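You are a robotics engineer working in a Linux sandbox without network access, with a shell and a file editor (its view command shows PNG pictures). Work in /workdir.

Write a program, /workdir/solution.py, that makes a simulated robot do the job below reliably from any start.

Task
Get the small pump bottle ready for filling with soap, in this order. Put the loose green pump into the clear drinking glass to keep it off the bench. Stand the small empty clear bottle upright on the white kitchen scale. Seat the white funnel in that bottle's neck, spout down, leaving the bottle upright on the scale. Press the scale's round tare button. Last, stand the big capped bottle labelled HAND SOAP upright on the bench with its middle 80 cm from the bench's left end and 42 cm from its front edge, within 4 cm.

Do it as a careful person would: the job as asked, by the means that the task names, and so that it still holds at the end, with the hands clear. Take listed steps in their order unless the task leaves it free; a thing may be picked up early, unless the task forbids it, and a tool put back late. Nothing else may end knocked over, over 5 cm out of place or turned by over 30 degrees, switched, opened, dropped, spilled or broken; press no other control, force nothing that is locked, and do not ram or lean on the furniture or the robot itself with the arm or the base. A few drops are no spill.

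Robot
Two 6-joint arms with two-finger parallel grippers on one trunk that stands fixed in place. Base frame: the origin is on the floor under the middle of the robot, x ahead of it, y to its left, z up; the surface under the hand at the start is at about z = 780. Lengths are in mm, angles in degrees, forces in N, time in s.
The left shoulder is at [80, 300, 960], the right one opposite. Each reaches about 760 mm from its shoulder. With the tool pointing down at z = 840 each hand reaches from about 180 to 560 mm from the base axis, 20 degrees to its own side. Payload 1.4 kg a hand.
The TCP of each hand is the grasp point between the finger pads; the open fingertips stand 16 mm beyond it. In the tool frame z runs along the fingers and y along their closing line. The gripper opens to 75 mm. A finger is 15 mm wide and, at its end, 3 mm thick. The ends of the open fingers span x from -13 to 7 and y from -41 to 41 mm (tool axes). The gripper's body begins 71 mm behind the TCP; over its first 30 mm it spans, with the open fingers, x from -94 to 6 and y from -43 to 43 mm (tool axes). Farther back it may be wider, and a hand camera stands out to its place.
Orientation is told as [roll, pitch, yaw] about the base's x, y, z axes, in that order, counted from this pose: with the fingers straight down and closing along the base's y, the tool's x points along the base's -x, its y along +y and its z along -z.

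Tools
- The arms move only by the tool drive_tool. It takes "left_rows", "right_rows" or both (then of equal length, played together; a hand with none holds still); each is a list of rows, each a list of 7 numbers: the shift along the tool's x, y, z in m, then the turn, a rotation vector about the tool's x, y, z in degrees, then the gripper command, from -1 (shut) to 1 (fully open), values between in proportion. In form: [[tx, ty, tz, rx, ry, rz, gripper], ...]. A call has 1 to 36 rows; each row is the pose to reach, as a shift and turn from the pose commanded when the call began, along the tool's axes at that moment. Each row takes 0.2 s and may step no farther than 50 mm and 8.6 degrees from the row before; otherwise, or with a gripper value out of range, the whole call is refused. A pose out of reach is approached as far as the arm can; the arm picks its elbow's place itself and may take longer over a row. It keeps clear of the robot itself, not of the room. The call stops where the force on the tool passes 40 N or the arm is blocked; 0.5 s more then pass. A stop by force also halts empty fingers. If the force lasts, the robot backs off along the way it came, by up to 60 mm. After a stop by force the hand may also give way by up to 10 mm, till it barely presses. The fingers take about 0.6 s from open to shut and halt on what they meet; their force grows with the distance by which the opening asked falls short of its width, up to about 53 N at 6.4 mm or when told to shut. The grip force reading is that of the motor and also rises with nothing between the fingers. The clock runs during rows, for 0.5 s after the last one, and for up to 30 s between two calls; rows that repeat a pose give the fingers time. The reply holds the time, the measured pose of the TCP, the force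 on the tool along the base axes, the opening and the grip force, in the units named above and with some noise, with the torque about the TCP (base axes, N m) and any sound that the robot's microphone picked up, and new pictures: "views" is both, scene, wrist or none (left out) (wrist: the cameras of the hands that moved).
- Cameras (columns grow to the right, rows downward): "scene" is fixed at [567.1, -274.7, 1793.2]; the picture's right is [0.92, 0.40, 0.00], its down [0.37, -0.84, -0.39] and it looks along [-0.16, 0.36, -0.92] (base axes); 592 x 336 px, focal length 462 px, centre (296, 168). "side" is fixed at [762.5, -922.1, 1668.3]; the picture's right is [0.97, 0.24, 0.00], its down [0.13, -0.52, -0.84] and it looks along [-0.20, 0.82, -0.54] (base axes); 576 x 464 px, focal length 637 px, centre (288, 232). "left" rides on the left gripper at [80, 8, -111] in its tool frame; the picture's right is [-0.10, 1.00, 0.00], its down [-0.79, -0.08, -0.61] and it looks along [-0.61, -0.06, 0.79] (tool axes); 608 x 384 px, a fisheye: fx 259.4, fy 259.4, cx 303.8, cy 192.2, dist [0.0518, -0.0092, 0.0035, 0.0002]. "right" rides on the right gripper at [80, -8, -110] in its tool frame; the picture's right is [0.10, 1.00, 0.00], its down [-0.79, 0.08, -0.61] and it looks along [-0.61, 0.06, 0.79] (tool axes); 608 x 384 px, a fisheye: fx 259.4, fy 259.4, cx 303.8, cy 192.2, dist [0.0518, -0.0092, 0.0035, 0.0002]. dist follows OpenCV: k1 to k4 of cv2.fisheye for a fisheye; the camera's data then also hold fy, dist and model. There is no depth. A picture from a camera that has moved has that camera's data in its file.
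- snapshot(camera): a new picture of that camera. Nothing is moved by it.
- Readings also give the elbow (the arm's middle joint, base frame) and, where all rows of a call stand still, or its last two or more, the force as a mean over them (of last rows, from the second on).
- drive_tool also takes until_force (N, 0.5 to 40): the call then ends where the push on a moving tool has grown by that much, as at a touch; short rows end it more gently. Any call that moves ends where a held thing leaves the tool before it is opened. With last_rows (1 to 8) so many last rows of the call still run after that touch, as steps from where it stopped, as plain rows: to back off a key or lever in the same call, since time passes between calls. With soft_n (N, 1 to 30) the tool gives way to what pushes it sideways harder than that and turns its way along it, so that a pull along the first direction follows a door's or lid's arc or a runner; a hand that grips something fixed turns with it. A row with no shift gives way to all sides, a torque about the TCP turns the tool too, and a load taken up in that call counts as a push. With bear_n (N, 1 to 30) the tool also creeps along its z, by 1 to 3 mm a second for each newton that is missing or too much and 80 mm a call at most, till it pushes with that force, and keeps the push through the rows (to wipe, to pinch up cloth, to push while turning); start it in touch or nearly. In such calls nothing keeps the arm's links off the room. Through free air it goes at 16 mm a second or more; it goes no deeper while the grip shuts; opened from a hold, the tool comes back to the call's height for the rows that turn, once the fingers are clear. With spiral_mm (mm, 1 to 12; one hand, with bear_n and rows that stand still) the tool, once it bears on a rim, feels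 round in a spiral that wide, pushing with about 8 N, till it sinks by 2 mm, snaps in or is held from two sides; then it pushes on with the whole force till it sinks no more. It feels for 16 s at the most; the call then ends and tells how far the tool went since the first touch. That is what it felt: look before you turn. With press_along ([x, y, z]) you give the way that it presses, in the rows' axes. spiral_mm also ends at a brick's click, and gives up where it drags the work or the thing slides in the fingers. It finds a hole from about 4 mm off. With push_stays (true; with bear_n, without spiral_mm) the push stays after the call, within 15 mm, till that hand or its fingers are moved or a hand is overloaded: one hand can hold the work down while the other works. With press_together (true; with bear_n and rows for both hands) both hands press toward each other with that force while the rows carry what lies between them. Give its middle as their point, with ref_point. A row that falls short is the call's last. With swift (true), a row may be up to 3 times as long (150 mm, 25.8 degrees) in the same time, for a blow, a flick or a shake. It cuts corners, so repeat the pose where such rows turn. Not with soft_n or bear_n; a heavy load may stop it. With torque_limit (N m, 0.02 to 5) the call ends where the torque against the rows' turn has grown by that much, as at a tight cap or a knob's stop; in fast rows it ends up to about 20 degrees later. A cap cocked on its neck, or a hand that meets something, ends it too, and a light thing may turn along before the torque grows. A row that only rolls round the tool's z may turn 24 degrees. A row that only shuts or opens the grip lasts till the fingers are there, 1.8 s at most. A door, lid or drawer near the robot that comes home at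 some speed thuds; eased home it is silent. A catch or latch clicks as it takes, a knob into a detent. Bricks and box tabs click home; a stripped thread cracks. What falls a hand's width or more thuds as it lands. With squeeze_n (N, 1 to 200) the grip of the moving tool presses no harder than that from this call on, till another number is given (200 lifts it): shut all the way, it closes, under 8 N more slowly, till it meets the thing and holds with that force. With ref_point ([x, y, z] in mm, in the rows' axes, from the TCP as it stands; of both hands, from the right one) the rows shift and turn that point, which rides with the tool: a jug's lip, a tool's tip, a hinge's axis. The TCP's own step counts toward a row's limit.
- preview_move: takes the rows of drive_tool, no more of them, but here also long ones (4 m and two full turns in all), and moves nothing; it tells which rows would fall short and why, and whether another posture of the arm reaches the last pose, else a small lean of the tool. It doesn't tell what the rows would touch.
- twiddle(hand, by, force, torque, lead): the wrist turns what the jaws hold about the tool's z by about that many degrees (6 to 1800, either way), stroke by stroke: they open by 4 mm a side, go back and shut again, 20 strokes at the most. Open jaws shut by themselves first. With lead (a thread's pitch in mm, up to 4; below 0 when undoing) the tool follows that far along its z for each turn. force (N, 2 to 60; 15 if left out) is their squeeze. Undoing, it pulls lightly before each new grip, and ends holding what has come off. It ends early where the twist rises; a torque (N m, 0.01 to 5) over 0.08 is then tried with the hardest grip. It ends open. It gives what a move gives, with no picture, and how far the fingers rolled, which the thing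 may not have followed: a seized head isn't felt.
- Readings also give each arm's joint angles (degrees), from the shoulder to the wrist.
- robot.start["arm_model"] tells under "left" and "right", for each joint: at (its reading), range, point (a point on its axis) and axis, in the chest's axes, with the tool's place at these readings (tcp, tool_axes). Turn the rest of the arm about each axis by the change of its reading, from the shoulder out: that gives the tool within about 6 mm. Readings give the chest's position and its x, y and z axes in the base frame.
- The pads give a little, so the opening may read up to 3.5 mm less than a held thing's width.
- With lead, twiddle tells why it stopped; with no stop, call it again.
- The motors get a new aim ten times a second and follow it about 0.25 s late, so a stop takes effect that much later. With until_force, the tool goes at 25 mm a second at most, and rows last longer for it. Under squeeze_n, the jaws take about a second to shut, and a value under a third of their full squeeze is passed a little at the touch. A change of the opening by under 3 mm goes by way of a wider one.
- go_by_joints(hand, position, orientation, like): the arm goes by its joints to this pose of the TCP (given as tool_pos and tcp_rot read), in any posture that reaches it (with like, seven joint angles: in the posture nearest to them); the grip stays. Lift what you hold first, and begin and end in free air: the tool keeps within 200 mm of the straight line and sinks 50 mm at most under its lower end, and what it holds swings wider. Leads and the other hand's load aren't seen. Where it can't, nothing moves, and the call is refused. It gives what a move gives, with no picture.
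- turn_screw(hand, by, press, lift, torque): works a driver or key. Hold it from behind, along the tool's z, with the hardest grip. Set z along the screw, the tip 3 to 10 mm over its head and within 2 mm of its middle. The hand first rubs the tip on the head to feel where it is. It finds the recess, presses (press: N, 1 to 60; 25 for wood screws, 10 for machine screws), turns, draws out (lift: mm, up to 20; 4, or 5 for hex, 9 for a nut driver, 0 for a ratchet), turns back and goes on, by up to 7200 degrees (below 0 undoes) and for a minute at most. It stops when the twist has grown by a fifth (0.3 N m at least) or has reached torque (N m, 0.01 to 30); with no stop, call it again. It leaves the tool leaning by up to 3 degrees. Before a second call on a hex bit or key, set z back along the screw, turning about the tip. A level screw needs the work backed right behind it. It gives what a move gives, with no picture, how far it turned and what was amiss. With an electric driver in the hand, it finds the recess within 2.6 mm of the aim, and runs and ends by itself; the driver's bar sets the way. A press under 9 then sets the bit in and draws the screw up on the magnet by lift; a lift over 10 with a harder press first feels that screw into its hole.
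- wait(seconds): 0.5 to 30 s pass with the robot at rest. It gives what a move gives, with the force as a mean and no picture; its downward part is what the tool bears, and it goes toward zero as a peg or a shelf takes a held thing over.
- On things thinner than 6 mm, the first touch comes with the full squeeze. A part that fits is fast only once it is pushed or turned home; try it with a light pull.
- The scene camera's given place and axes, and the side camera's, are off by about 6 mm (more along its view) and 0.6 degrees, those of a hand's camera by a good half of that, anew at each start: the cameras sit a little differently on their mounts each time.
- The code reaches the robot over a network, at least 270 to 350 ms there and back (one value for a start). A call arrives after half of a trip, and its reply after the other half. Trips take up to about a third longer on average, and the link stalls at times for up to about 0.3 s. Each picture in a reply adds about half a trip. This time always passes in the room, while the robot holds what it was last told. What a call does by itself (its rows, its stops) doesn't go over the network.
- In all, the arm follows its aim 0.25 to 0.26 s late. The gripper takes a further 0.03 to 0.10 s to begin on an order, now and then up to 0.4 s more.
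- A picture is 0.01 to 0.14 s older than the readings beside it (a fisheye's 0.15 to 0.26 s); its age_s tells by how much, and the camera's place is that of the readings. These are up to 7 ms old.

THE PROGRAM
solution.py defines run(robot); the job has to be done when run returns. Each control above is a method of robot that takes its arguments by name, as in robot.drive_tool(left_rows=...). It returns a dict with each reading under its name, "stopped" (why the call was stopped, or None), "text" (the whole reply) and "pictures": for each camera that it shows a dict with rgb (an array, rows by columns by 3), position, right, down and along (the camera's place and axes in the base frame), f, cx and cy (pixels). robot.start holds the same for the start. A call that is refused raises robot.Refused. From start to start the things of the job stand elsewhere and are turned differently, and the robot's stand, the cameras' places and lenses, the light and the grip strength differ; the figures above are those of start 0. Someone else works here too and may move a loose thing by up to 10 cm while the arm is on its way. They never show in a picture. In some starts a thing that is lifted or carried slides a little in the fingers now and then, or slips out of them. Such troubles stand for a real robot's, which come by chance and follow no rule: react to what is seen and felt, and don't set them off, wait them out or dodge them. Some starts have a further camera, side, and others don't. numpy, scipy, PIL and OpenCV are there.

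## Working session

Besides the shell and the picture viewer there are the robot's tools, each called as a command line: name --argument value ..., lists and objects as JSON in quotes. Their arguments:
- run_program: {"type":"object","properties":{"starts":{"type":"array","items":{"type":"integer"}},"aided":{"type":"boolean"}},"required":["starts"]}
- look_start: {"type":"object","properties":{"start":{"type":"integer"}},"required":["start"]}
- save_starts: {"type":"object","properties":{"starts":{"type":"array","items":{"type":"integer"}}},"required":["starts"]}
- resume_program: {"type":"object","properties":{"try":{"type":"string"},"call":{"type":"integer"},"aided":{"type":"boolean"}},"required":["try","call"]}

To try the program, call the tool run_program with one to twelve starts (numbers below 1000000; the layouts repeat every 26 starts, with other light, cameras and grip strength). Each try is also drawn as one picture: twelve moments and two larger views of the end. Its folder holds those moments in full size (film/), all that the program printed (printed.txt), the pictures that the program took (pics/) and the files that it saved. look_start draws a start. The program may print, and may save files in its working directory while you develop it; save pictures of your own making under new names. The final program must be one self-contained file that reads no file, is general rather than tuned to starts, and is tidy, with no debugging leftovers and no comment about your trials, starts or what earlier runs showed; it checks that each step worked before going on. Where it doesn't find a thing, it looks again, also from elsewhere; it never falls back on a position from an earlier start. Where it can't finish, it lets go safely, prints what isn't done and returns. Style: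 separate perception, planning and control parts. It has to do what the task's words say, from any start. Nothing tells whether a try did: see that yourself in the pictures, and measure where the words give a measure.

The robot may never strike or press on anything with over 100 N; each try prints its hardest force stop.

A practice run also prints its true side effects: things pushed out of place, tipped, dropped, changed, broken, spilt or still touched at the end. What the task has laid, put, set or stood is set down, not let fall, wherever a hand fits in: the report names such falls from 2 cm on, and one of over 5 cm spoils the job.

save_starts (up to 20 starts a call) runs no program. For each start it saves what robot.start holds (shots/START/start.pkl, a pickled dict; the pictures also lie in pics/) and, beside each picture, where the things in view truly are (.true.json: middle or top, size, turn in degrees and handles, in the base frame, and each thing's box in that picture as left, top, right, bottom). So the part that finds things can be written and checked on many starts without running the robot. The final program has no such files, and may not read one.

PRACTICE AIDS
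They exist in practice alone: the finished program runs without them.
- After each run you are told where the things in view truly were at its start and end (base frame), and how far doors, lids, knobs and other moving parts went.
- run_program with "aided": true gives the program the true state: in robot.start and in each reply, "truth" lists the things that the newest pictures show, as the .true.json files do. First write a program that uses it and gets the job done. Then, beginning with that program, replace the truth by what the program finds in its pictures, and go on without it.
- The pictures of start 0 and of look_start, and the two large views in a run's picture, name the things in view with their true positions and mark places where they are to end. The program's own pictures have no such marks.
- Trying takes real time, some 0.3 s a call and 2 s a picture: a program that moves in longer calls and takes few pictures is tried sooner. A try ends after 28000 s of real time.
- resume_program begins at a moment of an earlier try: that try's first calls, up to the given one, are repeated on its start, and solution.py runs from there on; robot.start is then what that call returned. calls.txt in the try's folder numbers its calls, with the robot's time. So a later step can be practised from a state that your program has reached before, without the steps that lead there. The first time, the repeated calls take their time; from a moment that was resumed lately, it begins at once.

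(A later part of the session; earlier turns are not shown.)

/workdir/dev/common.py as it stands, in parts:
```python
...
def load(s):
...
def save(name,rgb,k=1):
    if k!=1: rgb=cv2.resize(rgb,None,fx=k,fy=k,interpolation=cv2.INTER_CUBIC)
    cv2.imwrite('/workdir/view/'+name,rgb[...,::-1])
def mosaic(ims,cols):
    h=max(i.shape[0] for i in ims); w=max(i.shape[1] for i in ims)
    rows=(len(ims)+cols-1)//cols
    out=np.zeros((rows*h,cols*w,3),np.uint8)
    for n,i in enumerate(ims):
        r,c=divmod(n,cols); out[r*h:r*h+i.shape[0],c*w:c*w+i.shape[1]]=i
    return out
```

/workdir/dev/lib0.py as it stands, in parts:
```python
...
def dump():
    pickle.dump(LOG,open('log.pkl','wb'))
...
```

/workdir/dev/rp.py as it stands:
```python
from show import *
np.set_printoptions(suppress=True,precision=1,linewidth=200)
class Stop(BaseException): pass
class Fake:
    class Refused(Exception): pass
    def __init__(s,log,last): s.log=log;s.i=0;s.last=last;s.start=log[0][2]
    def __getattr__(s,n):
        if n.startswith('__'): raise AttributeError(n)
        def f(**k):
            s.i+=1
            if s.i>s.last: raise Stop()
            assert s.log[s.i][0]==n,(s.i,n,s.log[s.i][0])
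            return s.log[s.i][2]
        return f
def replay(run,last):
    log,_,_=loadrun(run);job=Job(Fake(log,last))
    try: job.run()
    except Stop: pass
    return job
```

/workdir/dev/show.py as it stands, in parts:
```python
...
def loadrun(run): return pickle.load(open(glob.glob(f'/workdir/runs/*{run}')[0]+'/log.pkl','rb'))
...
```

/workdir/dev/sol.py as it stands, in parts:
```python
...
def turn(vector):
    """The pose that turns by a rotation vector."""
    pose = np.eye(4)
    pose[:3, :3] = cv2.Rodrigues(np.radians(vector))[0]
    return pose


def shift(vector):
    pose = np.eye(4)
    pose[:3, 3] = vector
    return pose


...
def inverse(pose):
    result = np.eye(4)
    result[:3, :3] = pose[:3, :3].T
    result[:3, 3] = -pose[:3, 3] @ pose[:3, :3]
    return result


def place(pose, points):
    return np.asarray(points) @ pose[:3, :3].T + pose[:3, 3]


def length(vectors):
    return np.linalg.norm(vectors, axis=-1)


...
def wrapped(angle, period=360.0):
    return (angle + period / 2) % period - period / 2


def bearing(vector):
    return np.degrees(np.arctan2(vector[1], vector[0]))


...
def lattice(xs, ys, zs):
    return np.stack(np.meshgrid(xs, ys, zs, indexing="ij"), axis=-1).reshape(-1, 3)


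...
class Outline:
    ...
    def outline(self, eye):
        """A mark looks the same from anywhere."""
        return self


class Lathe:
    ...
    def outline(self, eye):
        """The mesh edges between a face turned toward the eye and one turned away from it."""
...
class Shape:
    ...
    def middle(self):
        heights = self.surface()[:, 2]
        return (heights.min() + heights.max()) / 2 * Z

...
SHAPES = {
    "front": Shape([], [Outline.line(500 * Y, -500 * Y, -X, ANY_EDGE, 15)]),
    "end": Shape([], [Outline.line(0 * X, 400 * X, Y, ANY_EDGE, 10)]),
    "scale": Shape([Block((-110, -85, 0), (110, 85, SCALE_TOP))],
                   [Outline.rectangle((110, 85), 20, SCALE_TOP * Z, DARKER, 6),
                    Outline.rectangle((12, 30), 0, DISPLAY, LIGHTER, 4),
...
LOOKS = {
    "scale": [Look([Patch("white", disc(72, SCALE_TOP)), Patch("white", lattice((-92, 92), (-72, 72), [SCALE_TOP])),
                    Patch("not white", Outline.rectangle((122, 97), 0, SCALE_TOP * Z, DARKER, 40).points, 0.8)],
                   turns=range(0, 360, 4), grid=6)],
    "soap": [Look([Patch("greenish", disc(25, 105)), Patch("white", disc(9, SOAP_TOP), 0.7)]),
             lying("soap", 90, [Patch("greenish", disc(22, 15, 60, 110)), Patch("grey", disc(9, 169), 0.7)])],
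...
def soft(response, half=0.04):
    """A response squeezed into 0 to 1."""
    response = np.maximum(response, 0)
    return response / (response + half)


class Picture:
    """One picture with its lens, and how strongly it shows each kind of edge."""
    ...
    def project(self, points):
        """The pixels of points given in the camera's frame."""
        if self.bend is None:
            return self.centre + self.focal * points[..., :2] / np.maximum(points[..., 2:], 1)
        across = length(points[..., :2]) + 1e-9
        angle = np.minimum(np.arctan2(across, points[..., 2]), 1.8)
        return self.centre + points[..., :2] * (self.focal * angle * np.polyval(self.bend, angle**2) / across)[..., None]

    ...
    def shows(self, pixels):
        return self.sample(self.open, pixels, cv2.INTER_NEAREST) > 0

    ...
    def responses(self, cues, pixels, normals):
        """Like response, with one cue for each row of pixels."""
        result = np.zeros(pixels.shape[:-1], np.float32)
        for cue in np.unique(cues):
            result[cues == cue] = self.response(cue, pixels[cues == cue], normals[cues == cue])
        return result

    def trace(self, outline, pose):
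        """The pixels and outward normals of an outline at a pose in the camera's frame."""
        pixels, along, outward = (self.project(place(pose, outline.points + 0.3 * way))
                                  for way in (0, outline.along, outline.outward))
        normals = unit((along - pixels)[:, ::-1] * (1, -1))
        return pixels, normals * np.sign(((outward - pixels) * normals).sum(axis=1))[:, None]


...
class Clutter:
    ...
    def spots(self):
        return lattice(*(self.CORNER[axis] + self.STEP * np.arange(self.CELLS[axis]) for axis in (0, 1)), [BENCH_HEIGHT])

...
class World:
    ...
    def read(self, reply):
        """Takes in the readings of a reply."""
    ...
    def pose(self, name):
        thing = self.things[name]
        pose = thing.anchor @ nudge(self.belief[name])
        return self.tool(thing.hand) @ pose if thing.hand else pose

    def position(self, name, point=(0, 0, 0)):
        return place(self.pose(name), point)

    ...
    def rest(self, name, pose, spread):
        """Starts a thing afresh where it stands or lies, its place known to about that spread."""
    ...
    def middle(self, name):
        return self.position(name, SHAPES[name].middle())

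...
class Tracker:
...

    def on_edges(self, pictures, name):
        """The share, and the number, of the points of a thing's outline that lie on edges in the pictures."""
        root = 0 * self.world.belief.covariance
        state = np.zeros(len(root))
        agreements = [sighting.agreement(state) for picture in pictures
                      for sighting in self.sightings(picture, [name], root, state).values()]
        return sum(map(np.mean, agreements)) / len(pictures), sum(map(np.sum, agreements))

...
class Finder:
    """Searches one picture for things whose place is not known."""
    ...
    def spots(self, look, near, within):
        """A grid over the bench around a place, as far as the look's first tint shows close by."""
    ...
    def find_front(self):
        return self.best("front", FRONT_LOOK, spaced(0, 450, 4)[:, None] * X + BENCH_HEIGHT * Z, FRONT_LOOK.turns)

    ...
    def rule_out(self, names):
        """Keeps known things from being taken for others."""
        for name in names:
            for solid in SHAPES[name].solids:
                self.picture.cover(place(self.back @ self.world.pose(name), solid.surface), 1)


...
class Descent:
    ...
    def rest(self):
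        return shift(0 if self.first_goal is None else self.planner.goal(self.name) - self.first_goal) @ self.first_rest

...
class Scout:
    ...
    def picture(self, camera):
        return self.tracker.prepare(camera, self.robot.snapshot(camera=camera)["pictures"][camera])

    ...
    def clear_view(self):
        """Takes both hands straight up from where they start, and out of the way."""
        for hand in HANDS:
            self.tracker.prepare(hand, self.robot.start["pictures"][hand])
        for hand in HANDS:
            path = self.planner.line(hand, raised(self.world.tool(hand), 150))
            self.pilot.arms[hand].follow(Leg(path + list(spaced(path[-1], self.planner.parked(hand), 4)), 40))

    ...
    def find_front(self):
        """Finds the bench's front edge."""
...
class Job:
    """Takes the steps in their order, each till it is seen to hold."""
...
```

View /workdir/view/a.png

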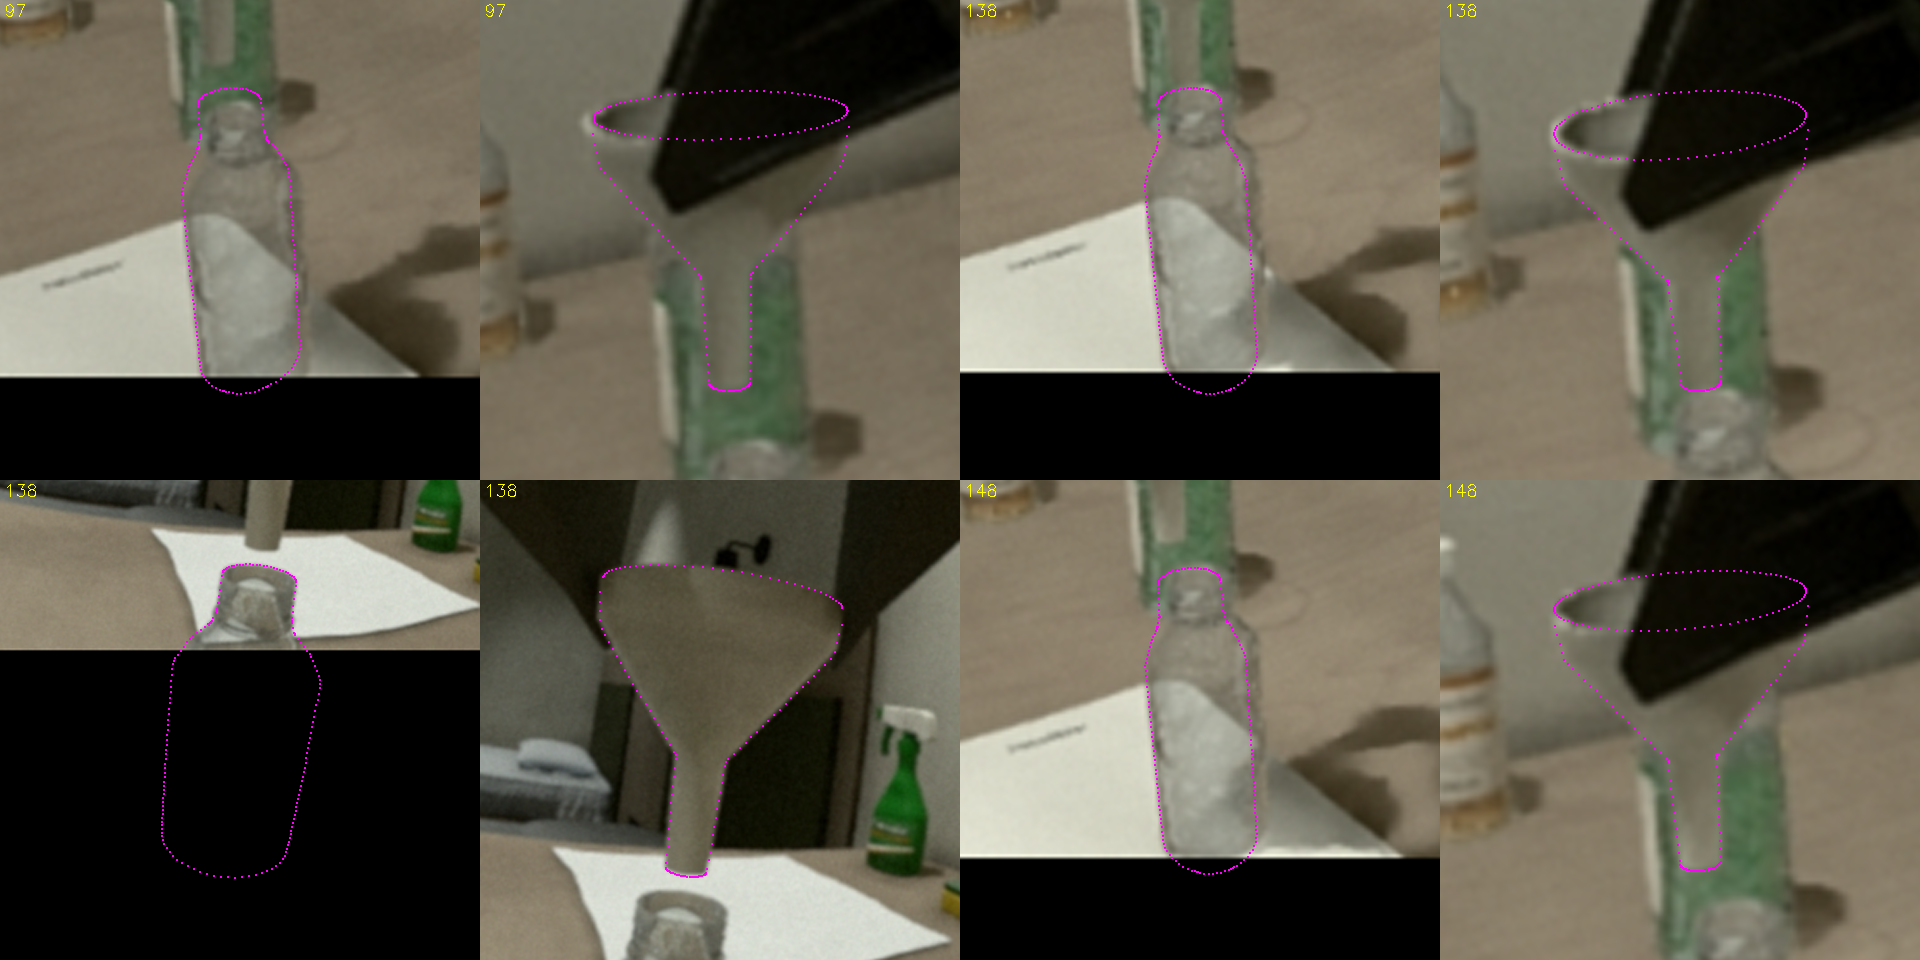

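```bash
cd /workdir/dev; export OMP_NUM_THREADS=1; cat > t64.py <<'EOF'
from show import *
def truths(log):
    T={};out=[]
    for l in log:
        for t in l[2].get('truth') or []: T[t['name']]=t
        out.append(dict(T))
    return out
def marks(run):
    tr=open(f'/workdir/runs/{run}/trace.txt').read().split('\n')
    return lambda key:[int(l.split()[0]) for l in tr if key in l]
def berr(P,T):
    t=T['clear bottle'];s=T['kitchen scale']
    S=shift([*s['centre'][:2],780])@turn((s['yaw']+90)*Z);E=S@inverse(P['scale'])@P['bottle']
    return place(E,64*Z)-t['centre'],wrapped(bearing(E[:3,0])-t['yaw'],180)
if __name__=='__main__':
  for d in sorted(sum((glob.glob('/workdir/runs/'+a+'*') for a in sys.argv[1:]),[])):
    run=d.split('/')[-1];log,looks,_=loadrun(run);T=truths(log);m=marks(run)
    try:
        pd=m('PUT_DOWN bottle')[0];lg=[i for i in m('LET_GO') if i>pd][0];bf=m('BRING funnel')[0];sc=[i for i in m('SECOND_CAMERA') if i>bf][0]
    except IndexError: continue
    out=[]
    for i in (pd-2,pd,lg,bf,sc+6):
        l=[l for l in looks if l[0]<=i and 'bottle' in l[3] and len(l[4])>1][-1]
        e,s=berr(l[3],T[l[0]]);out.append('%4.1f %+4.0f s%+3.0f %.2f'%(length(e[:2]),e[2],s,l[4].get('bottle',0)))
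        if i==pd: out[-1]+=' w%.1f rel%+3.0f'%(log[i][2][l[1]+'_width'],wrapped(T[i]['clear bottle']['yaw']+90-bearing(l[6][l[1]][:3,1]),180))
    print(run[:3],run[-2:],' | '.join(out))
EOF
python t64.py 025 027 029 030
```

```text
Traceback (most recent call last):
  File "/workdir/dev/t64.py", line 25, in <module>
    if i==pd: out[-1]+=' w%.1f rel%+3.0f'%(log[i][2][l[1]+'_width'],wrapped(T[i]['clear bottle']['yaw']+90-bearing(l[6][l[1]][:3,1]),180))
                                           ~~~~~~~~~^^^^^^^^^^^^^^^
KeyError: 'left_width'
```

```bash
cd /workdir/dev; export OMP_NUM_THREADS=1; sed -i "s/log\[i\]\[2\]\[l\[1\]+'_width'\]/log[i-1][2][l[1]+'_width']/" t64.py; python t64.py 025 027 029 030
```

```text
025 23  1.2   +1 s -6 0.63 |  0.7   -1 s -5 0.69 w46.9 rel+77 |  0.5   -1 s -4 0.57 |  0.2   +1 s -4 0.65 |  0.3   +1 s -3 0.79
025 25  1.6   +1 s -3 0.67 |  1.2   +1 s -3 0.79 w42.1 rel+41 |  1.5   -1 s -6 0.53 |  0.3   +0 s -1 0.75 |  0.4   +0 s -1 0.72
025 38  1.0   +1 s +6 0.69 |  2.1   -1 s +1 0.78 w38.9 rel-23 |  0.5   -0 s +3 0.69 |  0.5   +0 s +4 0.54 |  0.1   +1 s +1 0.73
025 39  0.6   +0 s +2 0.70 |  1.0   -0 s +1 0.76 w42.9 rel-47 |  1.0   +1 s +3 0.55 |  5.7   +1 s+41 0.38 |  4.7   +0 s+32 0.54
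025 40  1.6   +1 s -1 0.70 |  1.5   -0 s -1 0.77 w42.2 rel+41 |  1.2   -1 s -1 0.68 |  0.5   +1 s +0 0.79 |  0.4   +1 s +1 0.83
025 42  0.9   +0 s -4 0.63 |  1.9   -1 s -4 0.73 w38.5 rel+18 |  1.2   -1 s -3 0.73 |  0.5   +0 s -4 0.66 |  0.5   +1 s -6 0.62
025 43  1.0   +1 s +3 0.73 |  1.2   +1 s +3 0.69 w44.7 rel-53 |  1.0   +0 s +1 0.58 |  0.9   +1 s +0 0.61 |  0.6   +1 s +2 0.71
025 44  1.2   +1 s -2 0.83 |  2.3   +1 s -2 0.82 w42.2 rel+43 |  2.2   +1 s -3 0.65 |  0.2   +0 s -0 0.52 |  0.2   +1 s -2 0.70
025 45  1.0   +0 s -1 0.76 |  0.5   -0 s +0 0.81 w42.4 rel-43 |  3.3   +0 s +2 0.53 |  1.3   +1 s+13 0.51 |  0.8   +1 s+12 0.71
025 46  0.6   +1 s +2 0.72 |  1.2   -0 s +2 0.77 w46.7 rel-67 |  1.2   -0 s +2 0.70 |  0.7   +0 s +2 0.49 |  0.6   +1 s +6 0.73
027 33  2.6   +1 s -1 0.75 |  2.6   +0 s -1 0.81 w42.3 rel+43 |  1.4   -3 s -2 0.57 |  1.1   +0 s-15 0.51 |  1.0   +0 s-15 0.54
027 42  0.7   +1 s -1 0.65 |  1.2   -1 s +1 0.77 w37.3 rel +2 |  1.9   -2 s +0 0.72 |  0.5   +1 s +0 0.62 |  0.6   +1 s -2 0.60
027 47  1.8   +1 s -0 0.81 |  1.2   -1 s +2 0.82 w38.8 rel+20 |  0.9   -0 s -0 0.61 |  1.7   +1 s -5 0.54 |  1.3   +1 s -3 0.69
027 48  0.5   +0 s +2 0.53 |  0.5   -1 s +1 0.63 w38.7 rel+20 |  3.0   -0 s -3 0.55 |  0.3   +1 s -7 0.75 |  0.4   +1 s -6 0.70
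027 49  1.3   +1 s-12 0.65 |  1.5   +0 s -9 0.68 w47.1 rel+74 |  1.3   -0 s -5 0.58 |  0.4   +1 s -1 0.74 |  0.3   +1 s -1 0.81
027 50  1.5   +1 s +7 0.70 |  1.1   +0 s +7 0.78 w38.5 rel-14 |  0.8   -1 s +6 0.64 |  0.5   +1 s +4 0.67 |  0.3   +1 s +6 0.65
027 51  1.4   +1 s -2 0.73 |  0.4   +1 s -2 0.82 w42.4 rel+42 |  2.5   -2 s -5 0.56 |  0.7   +0 s -1 0.66 |  0.8   +1 s -0 0.66
027 52  1.9   +1 s +8 0.65 |  2.0   +1 s +7 0.71 w48.0 rel+80 |  0.8   -0 s +5 0.59 |  0.4   +1 s +1 0.68 |  0.5   +1 s -1 0.66
027 53  0.7   +1 s-14 0.70 |  1.0   +1 s-14 0.75 w42.0 rel+38 |  2.2   +2 s-16 0.72 |  0.7   +1 s +2 0.66 |  0.6   +1 s +2 0.68
027 54  2.2   +1 s -1 0.67 |  2.6   +1 s -2 0.72 w45.1 rel+55 |  0.3   +0 s -2 0.49 |  0.5   +1 s -3 0.66 |  0.4   +1 s -2 0.78
027 55  1.5   +1 s -5 0.70 |  2.1   +1 s -5 0.80 w46.8 rel+66 |  6.6   -1 s -4 0.60 |  3.0   +1 s+25 0.52 |  2.2   +1 s+24 0.63
027 56  1.6   +1 s -4 0.77 |  1.0   -1 s +0 0.82 w39.1 rel+24 |  1.7   -1 s -3 0.72 |  0.6   +1 s -5 0.57 |  0.3   +1 s -4 0.69
029 57  2.0   +1 s +3 0.77 |  1.6   -0 s +3 0.83 w37.2 rel +1 |  0.2   -9 s -1 0.59 |  0.4   +1 s -4 0.59 |  0.5   +1 s -2 0.64
029 58  1.9   +1 s +4 0.76 |  1.3   +0 s +3 0.80 w41.0 rel-32 |  0.7   -0 s +4 0.76 |  0.6   +0 s +3 0.56 |  0.4   +1 s +3 0.60
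029 59  1.9   +1 s +0 0.79 |  1.5   -0 s -0 0.82 w42.5 rel+43 |  1.0   -1 s -1 0.59 |  0.4   +0 s -3 0.63 |  0.6   +0 s -2 0.65
029 60  1.0   +1 s-13 0.69 |  0.8   -0 s -6 0.80 w38.7 rel+23 |  0.7   +1 s -4 0.66 |  0.5   +1 s -8 0.68 |  0.5   +1 s -4 0.68
029 61  1.7   +1 s +2 0.79 |  1.7   +0 s +2 0.81 w38.1 rel -9 |  0.4   -6 s +1 0.58 |  0.6   +1 s -1 0.58 |  0.4   +1 s +0 0.58
029 62  2.0   +1 s -1 0.77 |  1.4   -0 s -2 0.79 w48.4 rel+87 |  1.3   -0 s -1 0.59 |  1.4   +1 s -2 0.47 |  1.0   +1 s +0 0.71
029 63  2.0   +1 s -2 0.75 |  1.5   -0 s -3 0.80 w42.6 rel+44 |  2.2   -0 s -3 0.75 |  1.2   +0 s -3 0.60 |  0.6   +0 s -2 0.68
029 64  0.8   +1 s-13 0.50 |  2.6   -2 s-11 0.68 w39.9 rel-28 |  4.6   -5 s-11 0.67 |  0.7   +0 s +3 0.52 |  0.7   +1 s -1 0.61
029 65  1.3   +1 s+16 0.53 |  2.2   +1 s+11 0.74 w42.7 rel-46 |  0.7   -0 s+13 0.54 |  1.8   +1 s+13 0.55 |  1.8   +1 s+10 0.60
029 66  1.7   +1 s +0 0.68 |  1.6   +0 s +0 0.75 w42.4 rel+41 |  0.4   -2 s -4 0.53 |  0.6   +1 s -1 0.55 |  0.7   +1 s -0 0.77
029 67  1.2   +1 s -1 0.79 |  1.1   -0 s -2 0.82 w41.1 rel+31 |  1.7   -1 s -3 0.57 |  0.8   +1 s +6 0.63 |  0.5   +1 s +5 0.79
029 68  0.6   +1 s -0 0.69 |  1.1   -0 s +1 0.81 w37.1 rel +1 |  1.3   -1 s +1 0.70 |  1.1   +0 s +3 0.58 |  0.6   +1 s -3 0.67
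030 69  0.9   +1 s +0 0.70 |  0.6   -0 s +0 0.71 w44.7 rel-53 |  6.3   +0 s-13 0.56 |  0.6   +1 s -1 0.70 |  0.5   +1 s +3 0.71
030 70  1.6   +1 s -0 0.79 |  1.8   -0 s -0 0.78 w42.5 rel+44 |  0.8   -1 s -3 0.59 |  0.7   +1 s -1 0.66 |  0.3   +1 s -2 0.56
030 71  1.5   +1 s +1 0.75 |  0.4   +0 s +2 0.82 w42.3 rel-43 |  1.6   +1 s +4 0.61 |  0.5   +1 s +2 0.54 |  0.5   +1 s +3 0.71
030 72  1.2   +1 s +6 0.69 |  0.4   +0 s +6 0.73 w46.7 rel-67 |  1.4   -0 s +4 0.69 |  1.2   +0 s +6 0.48 |  0.5   +1 s +7 0.73
030 73  1.6   +1 s -0 0.76 |  1.2   -1 s +4 0.73 w38.5 rel+19 |  0.2   +1 s -1 0.55 |  1.3   +1 s +1 0.75 |  1.1   +1 s +2 0.68
030 74  0.0   +1 s +2 0.53 |  0.8   -1 s +2 0.63 w38.5 rel+21 |  4.5   -1 s -3 0.61 |  0.4   +1 s -3 0.67 |  0.3   +0 s -0 0.71
030 75  1.7   +1 s +2 0.63 |  1.0   -1 s +3 0.73 w46.7 rel+75 |  1.7   -3 s +3 0.58 |  0.4   +1 s+11 0.70 |  0.5   +1 s +1 0.74
030 76  1.7   +1 s +8 0.72 |  0.8   -0 s +6 0.78 w38.6 rel-11 |  1.6   -0 s +4 0.62 |  0.4   +1 s +3 0.55 |  0.3   +1 s +4 0.65
030 78  1.4   +1 s -2 0.72 |  1.5   +1 s -3 0.76 w47.8 rel+81 |  0.9   +1 s -2 0.53 |  0.2   +1 s +3 0.57 |  0.2   +1 s -0 0.85
030 79  3.3   +1 s+37 0.44 |  1.2   -0 s+38 0.50 w41.7 rel+37 |  9.6   -8 s+29 0.63 | 10.8   +1 s+16 0.24 | 10.9   +1 s+19 0.46
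030 80  2.4   +1 s -2 0.68 |  2.6   +1 s -3 0.75 w45.0 rel+54 |  0.8   -0 s -2 0.56 |  2.0   +1 s-12 0.51 |  1.5   +1 s-10 0.74
```

```bash
cd /workdir/dev; export OMP_NUM_THREADS=1; ./tr 030_start79 78 78 | head -12; cat > t65.py <<'EOF'
from t64 import *
from multiprocessing import Pool
def getpic(log,l):
    i,c=l[:2];pic=Picture(c,next(x[2]['pictures'][c] for x in log[i::-1] if c in x[2]['pictures']));pic.open=np.unpackbits(l[5])[:pic.open.size].reshape(pic.open.shape);return pic
def tpose(P,T):
    t=T['clear bottle'];s=T['kitchen scale'];S=shift([*s['centre'][:2],780])@turn((s['yaw']+90)*Z)
    return P['scale']@inverse(S)@shift(np.subtract(t['centre'],64*Z))@turn(t['yaw']*Z)
st=np.arange(-14,14.1,1.0);G=lattice(st,st,[0]);SP=np.arange(-90,90,15)
def volume(pic,cam,pose):
    back=inverse(cam);V=[];n=0
    for sp in SP:
        p=pose@turn(sp*Z);rel=back@p;ol=SHAPES['bottle'].outline(inverse(rel)[:3,3]);px,nr=pic.trace(ol,rel)
        keep=np.unique(px//max(2,np.ptp(px,axis=0).max()/40),axis=0,return_index=True)[1]
        q=pic.project(place(back,place(p,ol.points[keep])[:,None]+G))
        e=np.where(pic.shows(q),soft(pic.responses(ol.cues[keep],q,nr[keep,None]),0.05),0.25);V.append(e.mean(0));n=pic.shows(px[keep]).mean()
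    return np.array(V),n
def best(V):
    a,b=np.unravel_index(V.argmax(),V.shape);return '%.0f/%+d'%(length(G[b]),SP[a])
def f(d):
    run=d.split('/')[-1];log,looks,_=loadrun(run);T=truths(log);m=marks(run)
    try: pd=m('PUT_DOWN bottle')[0];lg=[i for i in m('LET_GO') if i>pd][0];bf=m('BRING funnel')[0];sc=[i for i in m('SECOND_CAMERA') if i>bf][0]
    except IndexError: return ''
    L={(l[0],l[1]):l for l in looks if lg<l[0]<=sc+3 and 'bottle' in l[4] and len(l[4])>1};out=[];tot=0;Vs=[]
    for k,l in L.items():
        V,n=volume(getpic(log,l),l[2],tpose(l[3],T[sc]));out.append(k[1][0]+best(V));Vs.append(V)
    return f'{run[:3]} {run[-2:]} ALL {best(sum(Vs))} LAST2 {best(Vs[-1]+Vs[-2])} | '+' '.join(out)
if __name__=='__main__':
  with Pool(2) as p:
    for r in p.imap(f,sorted(sum((glob.glob('/workdir/runs/'+a+'*') for a in sys.argv[1:]),[]))): print(r[:150])
EOF
time python t65.py 025_start39 027 029 030
```

```text
 78 CHOOSE bottle
 78 look left [ 0.7 0.3 -2.9] fro0.93 sca0.87 soa0.59 pum0.70 fun0.63 gla0.79
 78 try bottle 0.48 [568. 50. 862.] 0 -84
 78 try bottle 0.47 [569. 52. 862.] 0 -82
 78 try bottle 0.48 [568. 46. 862.] 0 -81
 78 try bottle 0.46 [561. 56. 862.] 0 -115
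 78 look left [-0.3 0.1 -0.1] bot0.48
 78 look scene 0 fro0.89 sca0.94 soa0.63 pum0.72 fun0.87 gla0.93 bot0.24
 78 BRING funnel
 78 plan grasp funnel None
 78 TOW funnel
 78 TROUBLE no hand can take the funnel where it is
025 39 ALL 1/+0 LAST2 4/+30 | l11/-15 l7/+30 s1/+0 s1/+0 s1/+15 r5/+30 l2/+0
027 33 ALL 0/+0 LAST2 1/-45 | l1/-15 l10/-15 s1/+0 r1/+0 r1/-75 l2/+0
027 42 ALL 1/+0 LAST2 1/+60 | r2/+0 r0/+0 s1/-15 r3/+0 r11/+15 r1/+0 r2/-90 r4/+60 l2/+60
027 47 ALL 1/+0 LAST2 1/-15 | l14/-75 l1/+0 s3/+0 l1/-15 l1/-15 r1/+0
027 48 ALL 0/+0 LAST2 0/+0 | l4/-45 l4/-30 s0/+0 r15/-75 s2/+0 r4/-15 s2/+0 r1/-15 r3/+0 r2/-15 r0/+0 r1/+0 r3/+0 r1/-75 l0/+0
027 49 ALL 0/+0 LAST2 1/+0 | l1/+0 l1/+0 s4/+0 l1/+15 l2/-15 r5/+0
027 50 ALL 1/+15 LAST2 1/+15 | l1/+0 l9/-15 s1/+15 r5/+15 r1/+30 r13/-60 r2/-90 r3/+0 l1/+0
027 51 ALL 1/+0 LAST2 0/+0 | l9/+15 l8/+15 s0/+0 l1/-15
027 52 ALL 0/+0 LAST2 1/+0 | l1/+0 l1/+0 s1/+0 l2/+15 l2/+0 r3/+0
027 53 ALL 1/+0 LAST2 3/+30 | r5/+15 r4/+15 s1/+0 r5/+60 r5/-60 l1/+0
027 54 ALL 1/+0 LAST2 0/+0 | l10/+15 l6/+15 s1/+0 l2/-75 l3/-45 r4/+0
027 55 ALL 1/+0 LAST2 2/+45 | l4/+45 l4/+15 s1/+0 r17/-15 r2/+0 s1/+0 r2/+15 s1/+0 r4/+15 r4/-15 l4/+0
027 56 ALL 1/+0 LAST2 1/+15 | r1/+0 r1/+0 s1/-15 r3/+0 r4/+15 s1/-15 r2/+15 s1/-15 r1/+0 r5/-60 r15/-45 r10/-30 l4/+15
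029 57 ALL 1/+0 LAST2 1/+0 | l15/-30 l3/-30 s1/+0 s1/+0 l3/+0 l2/+0 r3/-30
029 58 ALL 0/+0 LAST2 0/+0 | l0/+0 l0/+0 s2/+0 r6/+15 r5/-15 r1/+30 r1/+15 l3/+30
029 59 ALL 2/-15 LAST2 1/-60 | l11/+75 l2/-15 s1/+15 r1/+15 r1/+75 l3/-60
029 60 ALL 1/+0 LAST2 1/+75 | r4/-45 r2/-15 s0/+0 r9/+0 r2/+15 r2/+15 l9/+30
029 61 ALL 0/+0 LAST2 1/+0 | l1/+15 l7/-15 s0/+0 s0/+0 s0/+15 r2/+0 r1/+0 l4/+0
029 62 ALL 0/+0 LAST2 0/+0 | r1/+0 r1/+15 s4/-15 r0/+0 r0/+0 l5/+0
029 63 ALL 0/+0 LAST2 1/+30 | r0/+0 r0/+0 s1/+0 r4/+15 r0/+0 r0/+0 r0/+0 l4/+30
029 64 ALL 1/+0 LAST2 2/-30 | r0/+0 r4/+15 s3/-15 r4/+0 r5/-15 r11/-30 r6/-15 r8/+0 r4/-60 r3/+0 r3/-15 l1/+0
029 65 ALL 1/+0 LAST2 2/+0 | l8/-15 l10/-15 s1/+15 r2/+0 r3/-30 l4/+0
029 66 ALL 1/+0 LAST2 1/+30 | l2/+0 l6/+15 s0/+0 l2/-90 l2/+60 r3/+30
029 67 ALL 0/+0 LAST2 1/+0 | l6/+15 l0/+0 s0/+0 l2/+15 l2/+0 r5/+45
029 68 ALL 1/+0 LAST2 1/+0 | r2/+15 r1/+0 s5/-60 r4/+0 r0/+0 r4/+75 r2/+45 r2/-15 l2/+0
030 69 ALL 1/+0 LAST2 1/+60 | l11/+0 l1/+0 s1/+0 s1/+0 s1/+0 r2/+75 s1/+0 r1/+45 r5/+45 r5/+0 r8/-75 r11/-75 r6/+15 s1/+0 r11/+15 r3/+15 r14/-75 r3/+1
030 70 ALL 0/+0 LAST2 1/-30 | l2/+0 l0/+0 s0/+0 r3/+0 r10/-60 r9/+0 r1/+0 r0/+0 l4/-45
030 71 ALL 0/+0 LAST2 0/+15 | l0/+0 l1/+0 s1/+15 l2/-45 l2/-75 r3/+0
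030 72 ALL 0/+0 LAST2 0/+15 | r4/-15 r2/-45 s10/+45 r3/+15 r3/+15 r3/+30 r3/+15 r2/+15 r5/+15 r1/-90 r1/-60 l1/+15
030 73 ALL 2/+0 LAST2 2/+0 | l4/-15 l3/-15 s1/+0 l3/-30 l3/-30 r3/+0
030 74 ALL 1/-15 LAST2 1/-15 | l4/-30 l4/-30 s2/+15 s2/+15 s2/+15 r1/+45 r1/+45 l4/-30
030 75 ALL 1/+0 LAST2 1/+0 | l1/+15 l1/+0 s2/+0 l1/+0 l2/-60 r5/+0
030 76 ALL 1/+15 LAST2 1/+15 | l2/+0 l1/+0 s1/+0 r4/+15 r1/+15 r11/+45 r3/-75 r3/+0 l1/+15

030 78 ALL 0/+0 LAST2 1/+0 | l1/+0 l1/+0 s2/+15 l1/+0 l2/+0 r5/+0
030 79 ALL 1/+0 LAST2 2/+30 | r6/-75 r1/+0 s10/-45 s10/-45 s10/-45 r1/+75 r1/+75 l15/+30
030 80 ALL 1/+0 LAST2 2/+15 | l1/+0 l5/+15 s1/+0 l2/-60 l2/-60 r6/+15
real	0m24.070s
user	0m44.211s
sys	0m2.445s
```

```bash
cd /workdir/dev; export OMP_NUM_THREADS=1; cat > t66.py <<'EOF'
from rp import *
from multiprocessing import Pool
def f(d):
    run=d.split('/')[-1];log,_,_=loadrun(run)
    if not log[0][2].get('truth') or log[3][0]!='snapshot': return None
    T={t['name']:t for l in log[:4] for t in l[2].get('truth') or []}
    job=Job(Fake(log,3));s=job.scout;w=job.world;s.clear_view();s.overview=s.picture('scene')
    try: s.find_front()
    except Stop: return None
    finder,ahead=Finder(w,s.overview),w.position('front',280*X);R={}
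    for name,looks in LOOKS.items():
        found=finder.best(name,looks[0],finder.spots(looks[0],ahead,600),looks[0].turns);c=np.array(T[NAMES[name]]['centre'])
        R[name]=[(sc,place(p,SHAPES[name].middle()),length((place(p,SHAPES[name].middle())-c)[:2])) for sc,p in found]
        good=[p for (sc,p),r in zip(found,R[name]) if r[2]<35]
        if good: w.rest(name,good[0],30);finder.rule_out([name])
    return run,ahead,R
with Pool(2) as p: res=[r for r in p.map(f,sorted(sum((glob.glob('/workdir/runs/'+a+'*') for a in sys.argv[1:]),[]))) if r]
pickle.dump(res,open('first.pkl','wb'))
EOF
time python t66.py 019 020 021 025 027 029 030; cat > t67.py <<'EOF'
import pickle,numpy as np
res=pickle.load(open('first.pkl','rb'));print(len(res))
L=np.linalg.norm
for label,within,mode in (('old',600,0),('none',1e5,0),('mean600',600,1),('mean400',400,1),('mean300',300,1)):
    M={}
    for run,ahead,R in res:
        got=[]
        for n,c in R.items():
            near=np.mean(got,0) if mode and got else ahead
            sc=[(s/(1+(L((p-near)[:2])/(within if got else 600))**2),e) for s,p,e in c]
            t=max([s for s,e in sc if e<35],default=0);fa=max([s for s,e in sc if e>=60],default=.05)
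            M.setdefault(n,[]).append((round(float(t/fa),2),run[-2:]))
            got+=[p for s,p,e in c if e<35][:1]
    print(label);[print('  ',n,sorted(v)[:5]) for n,v in M.items()]
EOF
python t67.py
```

```text
74
old
   scale [(2.7, '59'), (2.88, '17'), (2.88, '17'), (3.14, '53'), (3.15, '62')]
   soap [(3.09, '22'), (3.22, '51'), (3.61, '73'), (3.64, '48'), (3.86, 't5')]
   pump [(0.0, '76'), (1.05, '51'), (1.1, '77'), (1.17, '25'), (1.17, '25')]
   funnel [(1.37, '41'), (1.38, '36'), (1.38, '80'), (1.39, '74'), (1.43, '21')]
   glass [(1.13, '21'), (1.13, '73'), (1.21, '77'), (1.32, '80'), (1.33, '25')]
   bottle [(0.95, '77'), (1.06, '51'), (1.14, 't0'), (1.18, '25'), (1.18, '25')]
none
   scale [(2.7, '59'), (2.88, '17'), (2.88, '17'), (3.14, '53'), (3.15, '62')]
   soap [(1.95, '22'), (2.28, '48'), (2.63, '15'), (2.72, 't5'), (2.89, '69')]
   pump [(0.0, '76'), (1.15, '51'), (1.19, '23'), (1.19, '23'), (1.19, 't5')]
   funnel [(1.04, '41'), (1.21, '78'), (1.22, '21'), (1.24, '36'), (1.24, '73')]
   glass [(1.19, '80'), (1.25, '54'), (1.32, '36'), (1.33, '41'), (1.33, '49')]
   bottle [(0.92, '41'), (0.93, '78'), (0.97, '15'), (0.99, '80'), (1.0, 't0')]
mean600
   scale [(2.7, '59'), (2.88, '17'), (2.88, '17'), (3.14, '53'), (3.15, '62')]
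   soap [(2.54, '22'), (2.95, '48'), (3.11, '15'), (3.27, 't5'), (3.53, '69')]
   pump [(0.0, '76'), (1.29, '51'), (1.34, '23'), (1.34, '23'), (1.34, 't5')]
   funnel [(1.21, '80'), (1.37, '74'), (1.39, '14'), (1.42, '41'), (1.42, '66')]
   glass [(1.12, '73'), (1.13, '21'), (1.19, '36'), (1.34, '41'), (1.37, '80')]
   bottle [(1.22, 't0'), (1.43, '76'), (1.51, '34'), (1.57, '14'), (1.57, '49')]
mean400
   scale [(2.7, '59'), (2.88, '17'), (2.88, '17'), (3.14, '53'), (3.15, '62')]
   soap [(3.07, '22'), (3.5, '15'), (3.55, '48'), (3.72, 't5'), (4.07, '69')]
   pump [(0.0, '76'), (1.42, '51'), (1.47, '23'), (1.47, '23'), (1.48, '80')]
   funnel [(1.17, '80'), (1.19, '74'), (1.32, '14'), (1.35, '22'), (1.35, '66')]
   glass [(0.93, '21'), (0.93, '73'), (1.07, '36'), (1.21, '41'), (1.28, '80')]
   bottle [(1.5, 't0'), (1.56, '76'), (2.01, '34'), (2.12, '51'), (2.15, '14')]
mean300
   scale [(2.7, '59'), (2.88, '17'), (2.88, '17'), (3.14, '53'), (3.15, '62')]
   soap [(3.58, '22'), (3.85, '15'), (4.13, '48'), (4.13, 't5'), (4.57, '69')]
   pump [(0.0, '76'), (1.54, '51'), (1.6, '23'), (1.6, '23'), (1.61, '80')]
   funnel [(1.01, '74'), (1.12, '80'), (1.14, '22'), (1.16, '65'), (1.2, '69')]
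   glass [(0.76, '21'), (0.76, '73'), (0.96, '36'), (1.08, '41'), (1.16, '53')]
   bottle [(1.74, '76'), (1.87, 't0'), (2.63, '51'), (2.68, '38'), (2.69, '34')]
real	2m18.025s
user	4m7.955s
sys	0m7.200s
```

```bash
cd /workdir/dev; export OMP_NUM_THREADS=1; cat > t68.py <<'EOF'
from rp import *
res=pickle.load(open('first.pkl','rb'));ims=[]
for name in ('glass','funnel','bottle','pump'):
    rows=[]
    for run,ahead,R in res:
        t=max([c for c in R[name] if c[2]<35],key=lambda c:c[0],default=R[name][0]);fa=max([c for c in R[name] if c[2]>=60],key=lambda c:c[0],default=None)
        if fa: rows.append((t[0]/fa[0],run,t,fa))
    seen=set()
    for m,run,t,fa in sorted(rows,key=lambda r:r[0]):
        if run[4:] in seen: continue
        seen.add(run[4:])
        if len(seen)>(10 if name!='pump' else 5): break
        log,_,_=loadrun(run);pic=Picture('scene',log[3][2]['pictures']['scene'])
        for c in (t,fa):
            u=pic.project(place(inverse(pic.stated),c[1]));k=2.6
            im=cv2.warpAffine(pic.rgb.astype(np.uint8),np.array([[k,0,90-k*u[0]],[0,k,90-k*u[1]]]),(180,180),flags=cv2.INTER_CUBIC)
            cv2.putText(im,f'{run[-2:]} {c[0]:.2f}',(2,14),0,.5,(255,255,0),1);ims.append(im)
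save('a.png',mosaic(ims,10))
EOF
python t68.py
```

```text
(no output)
```

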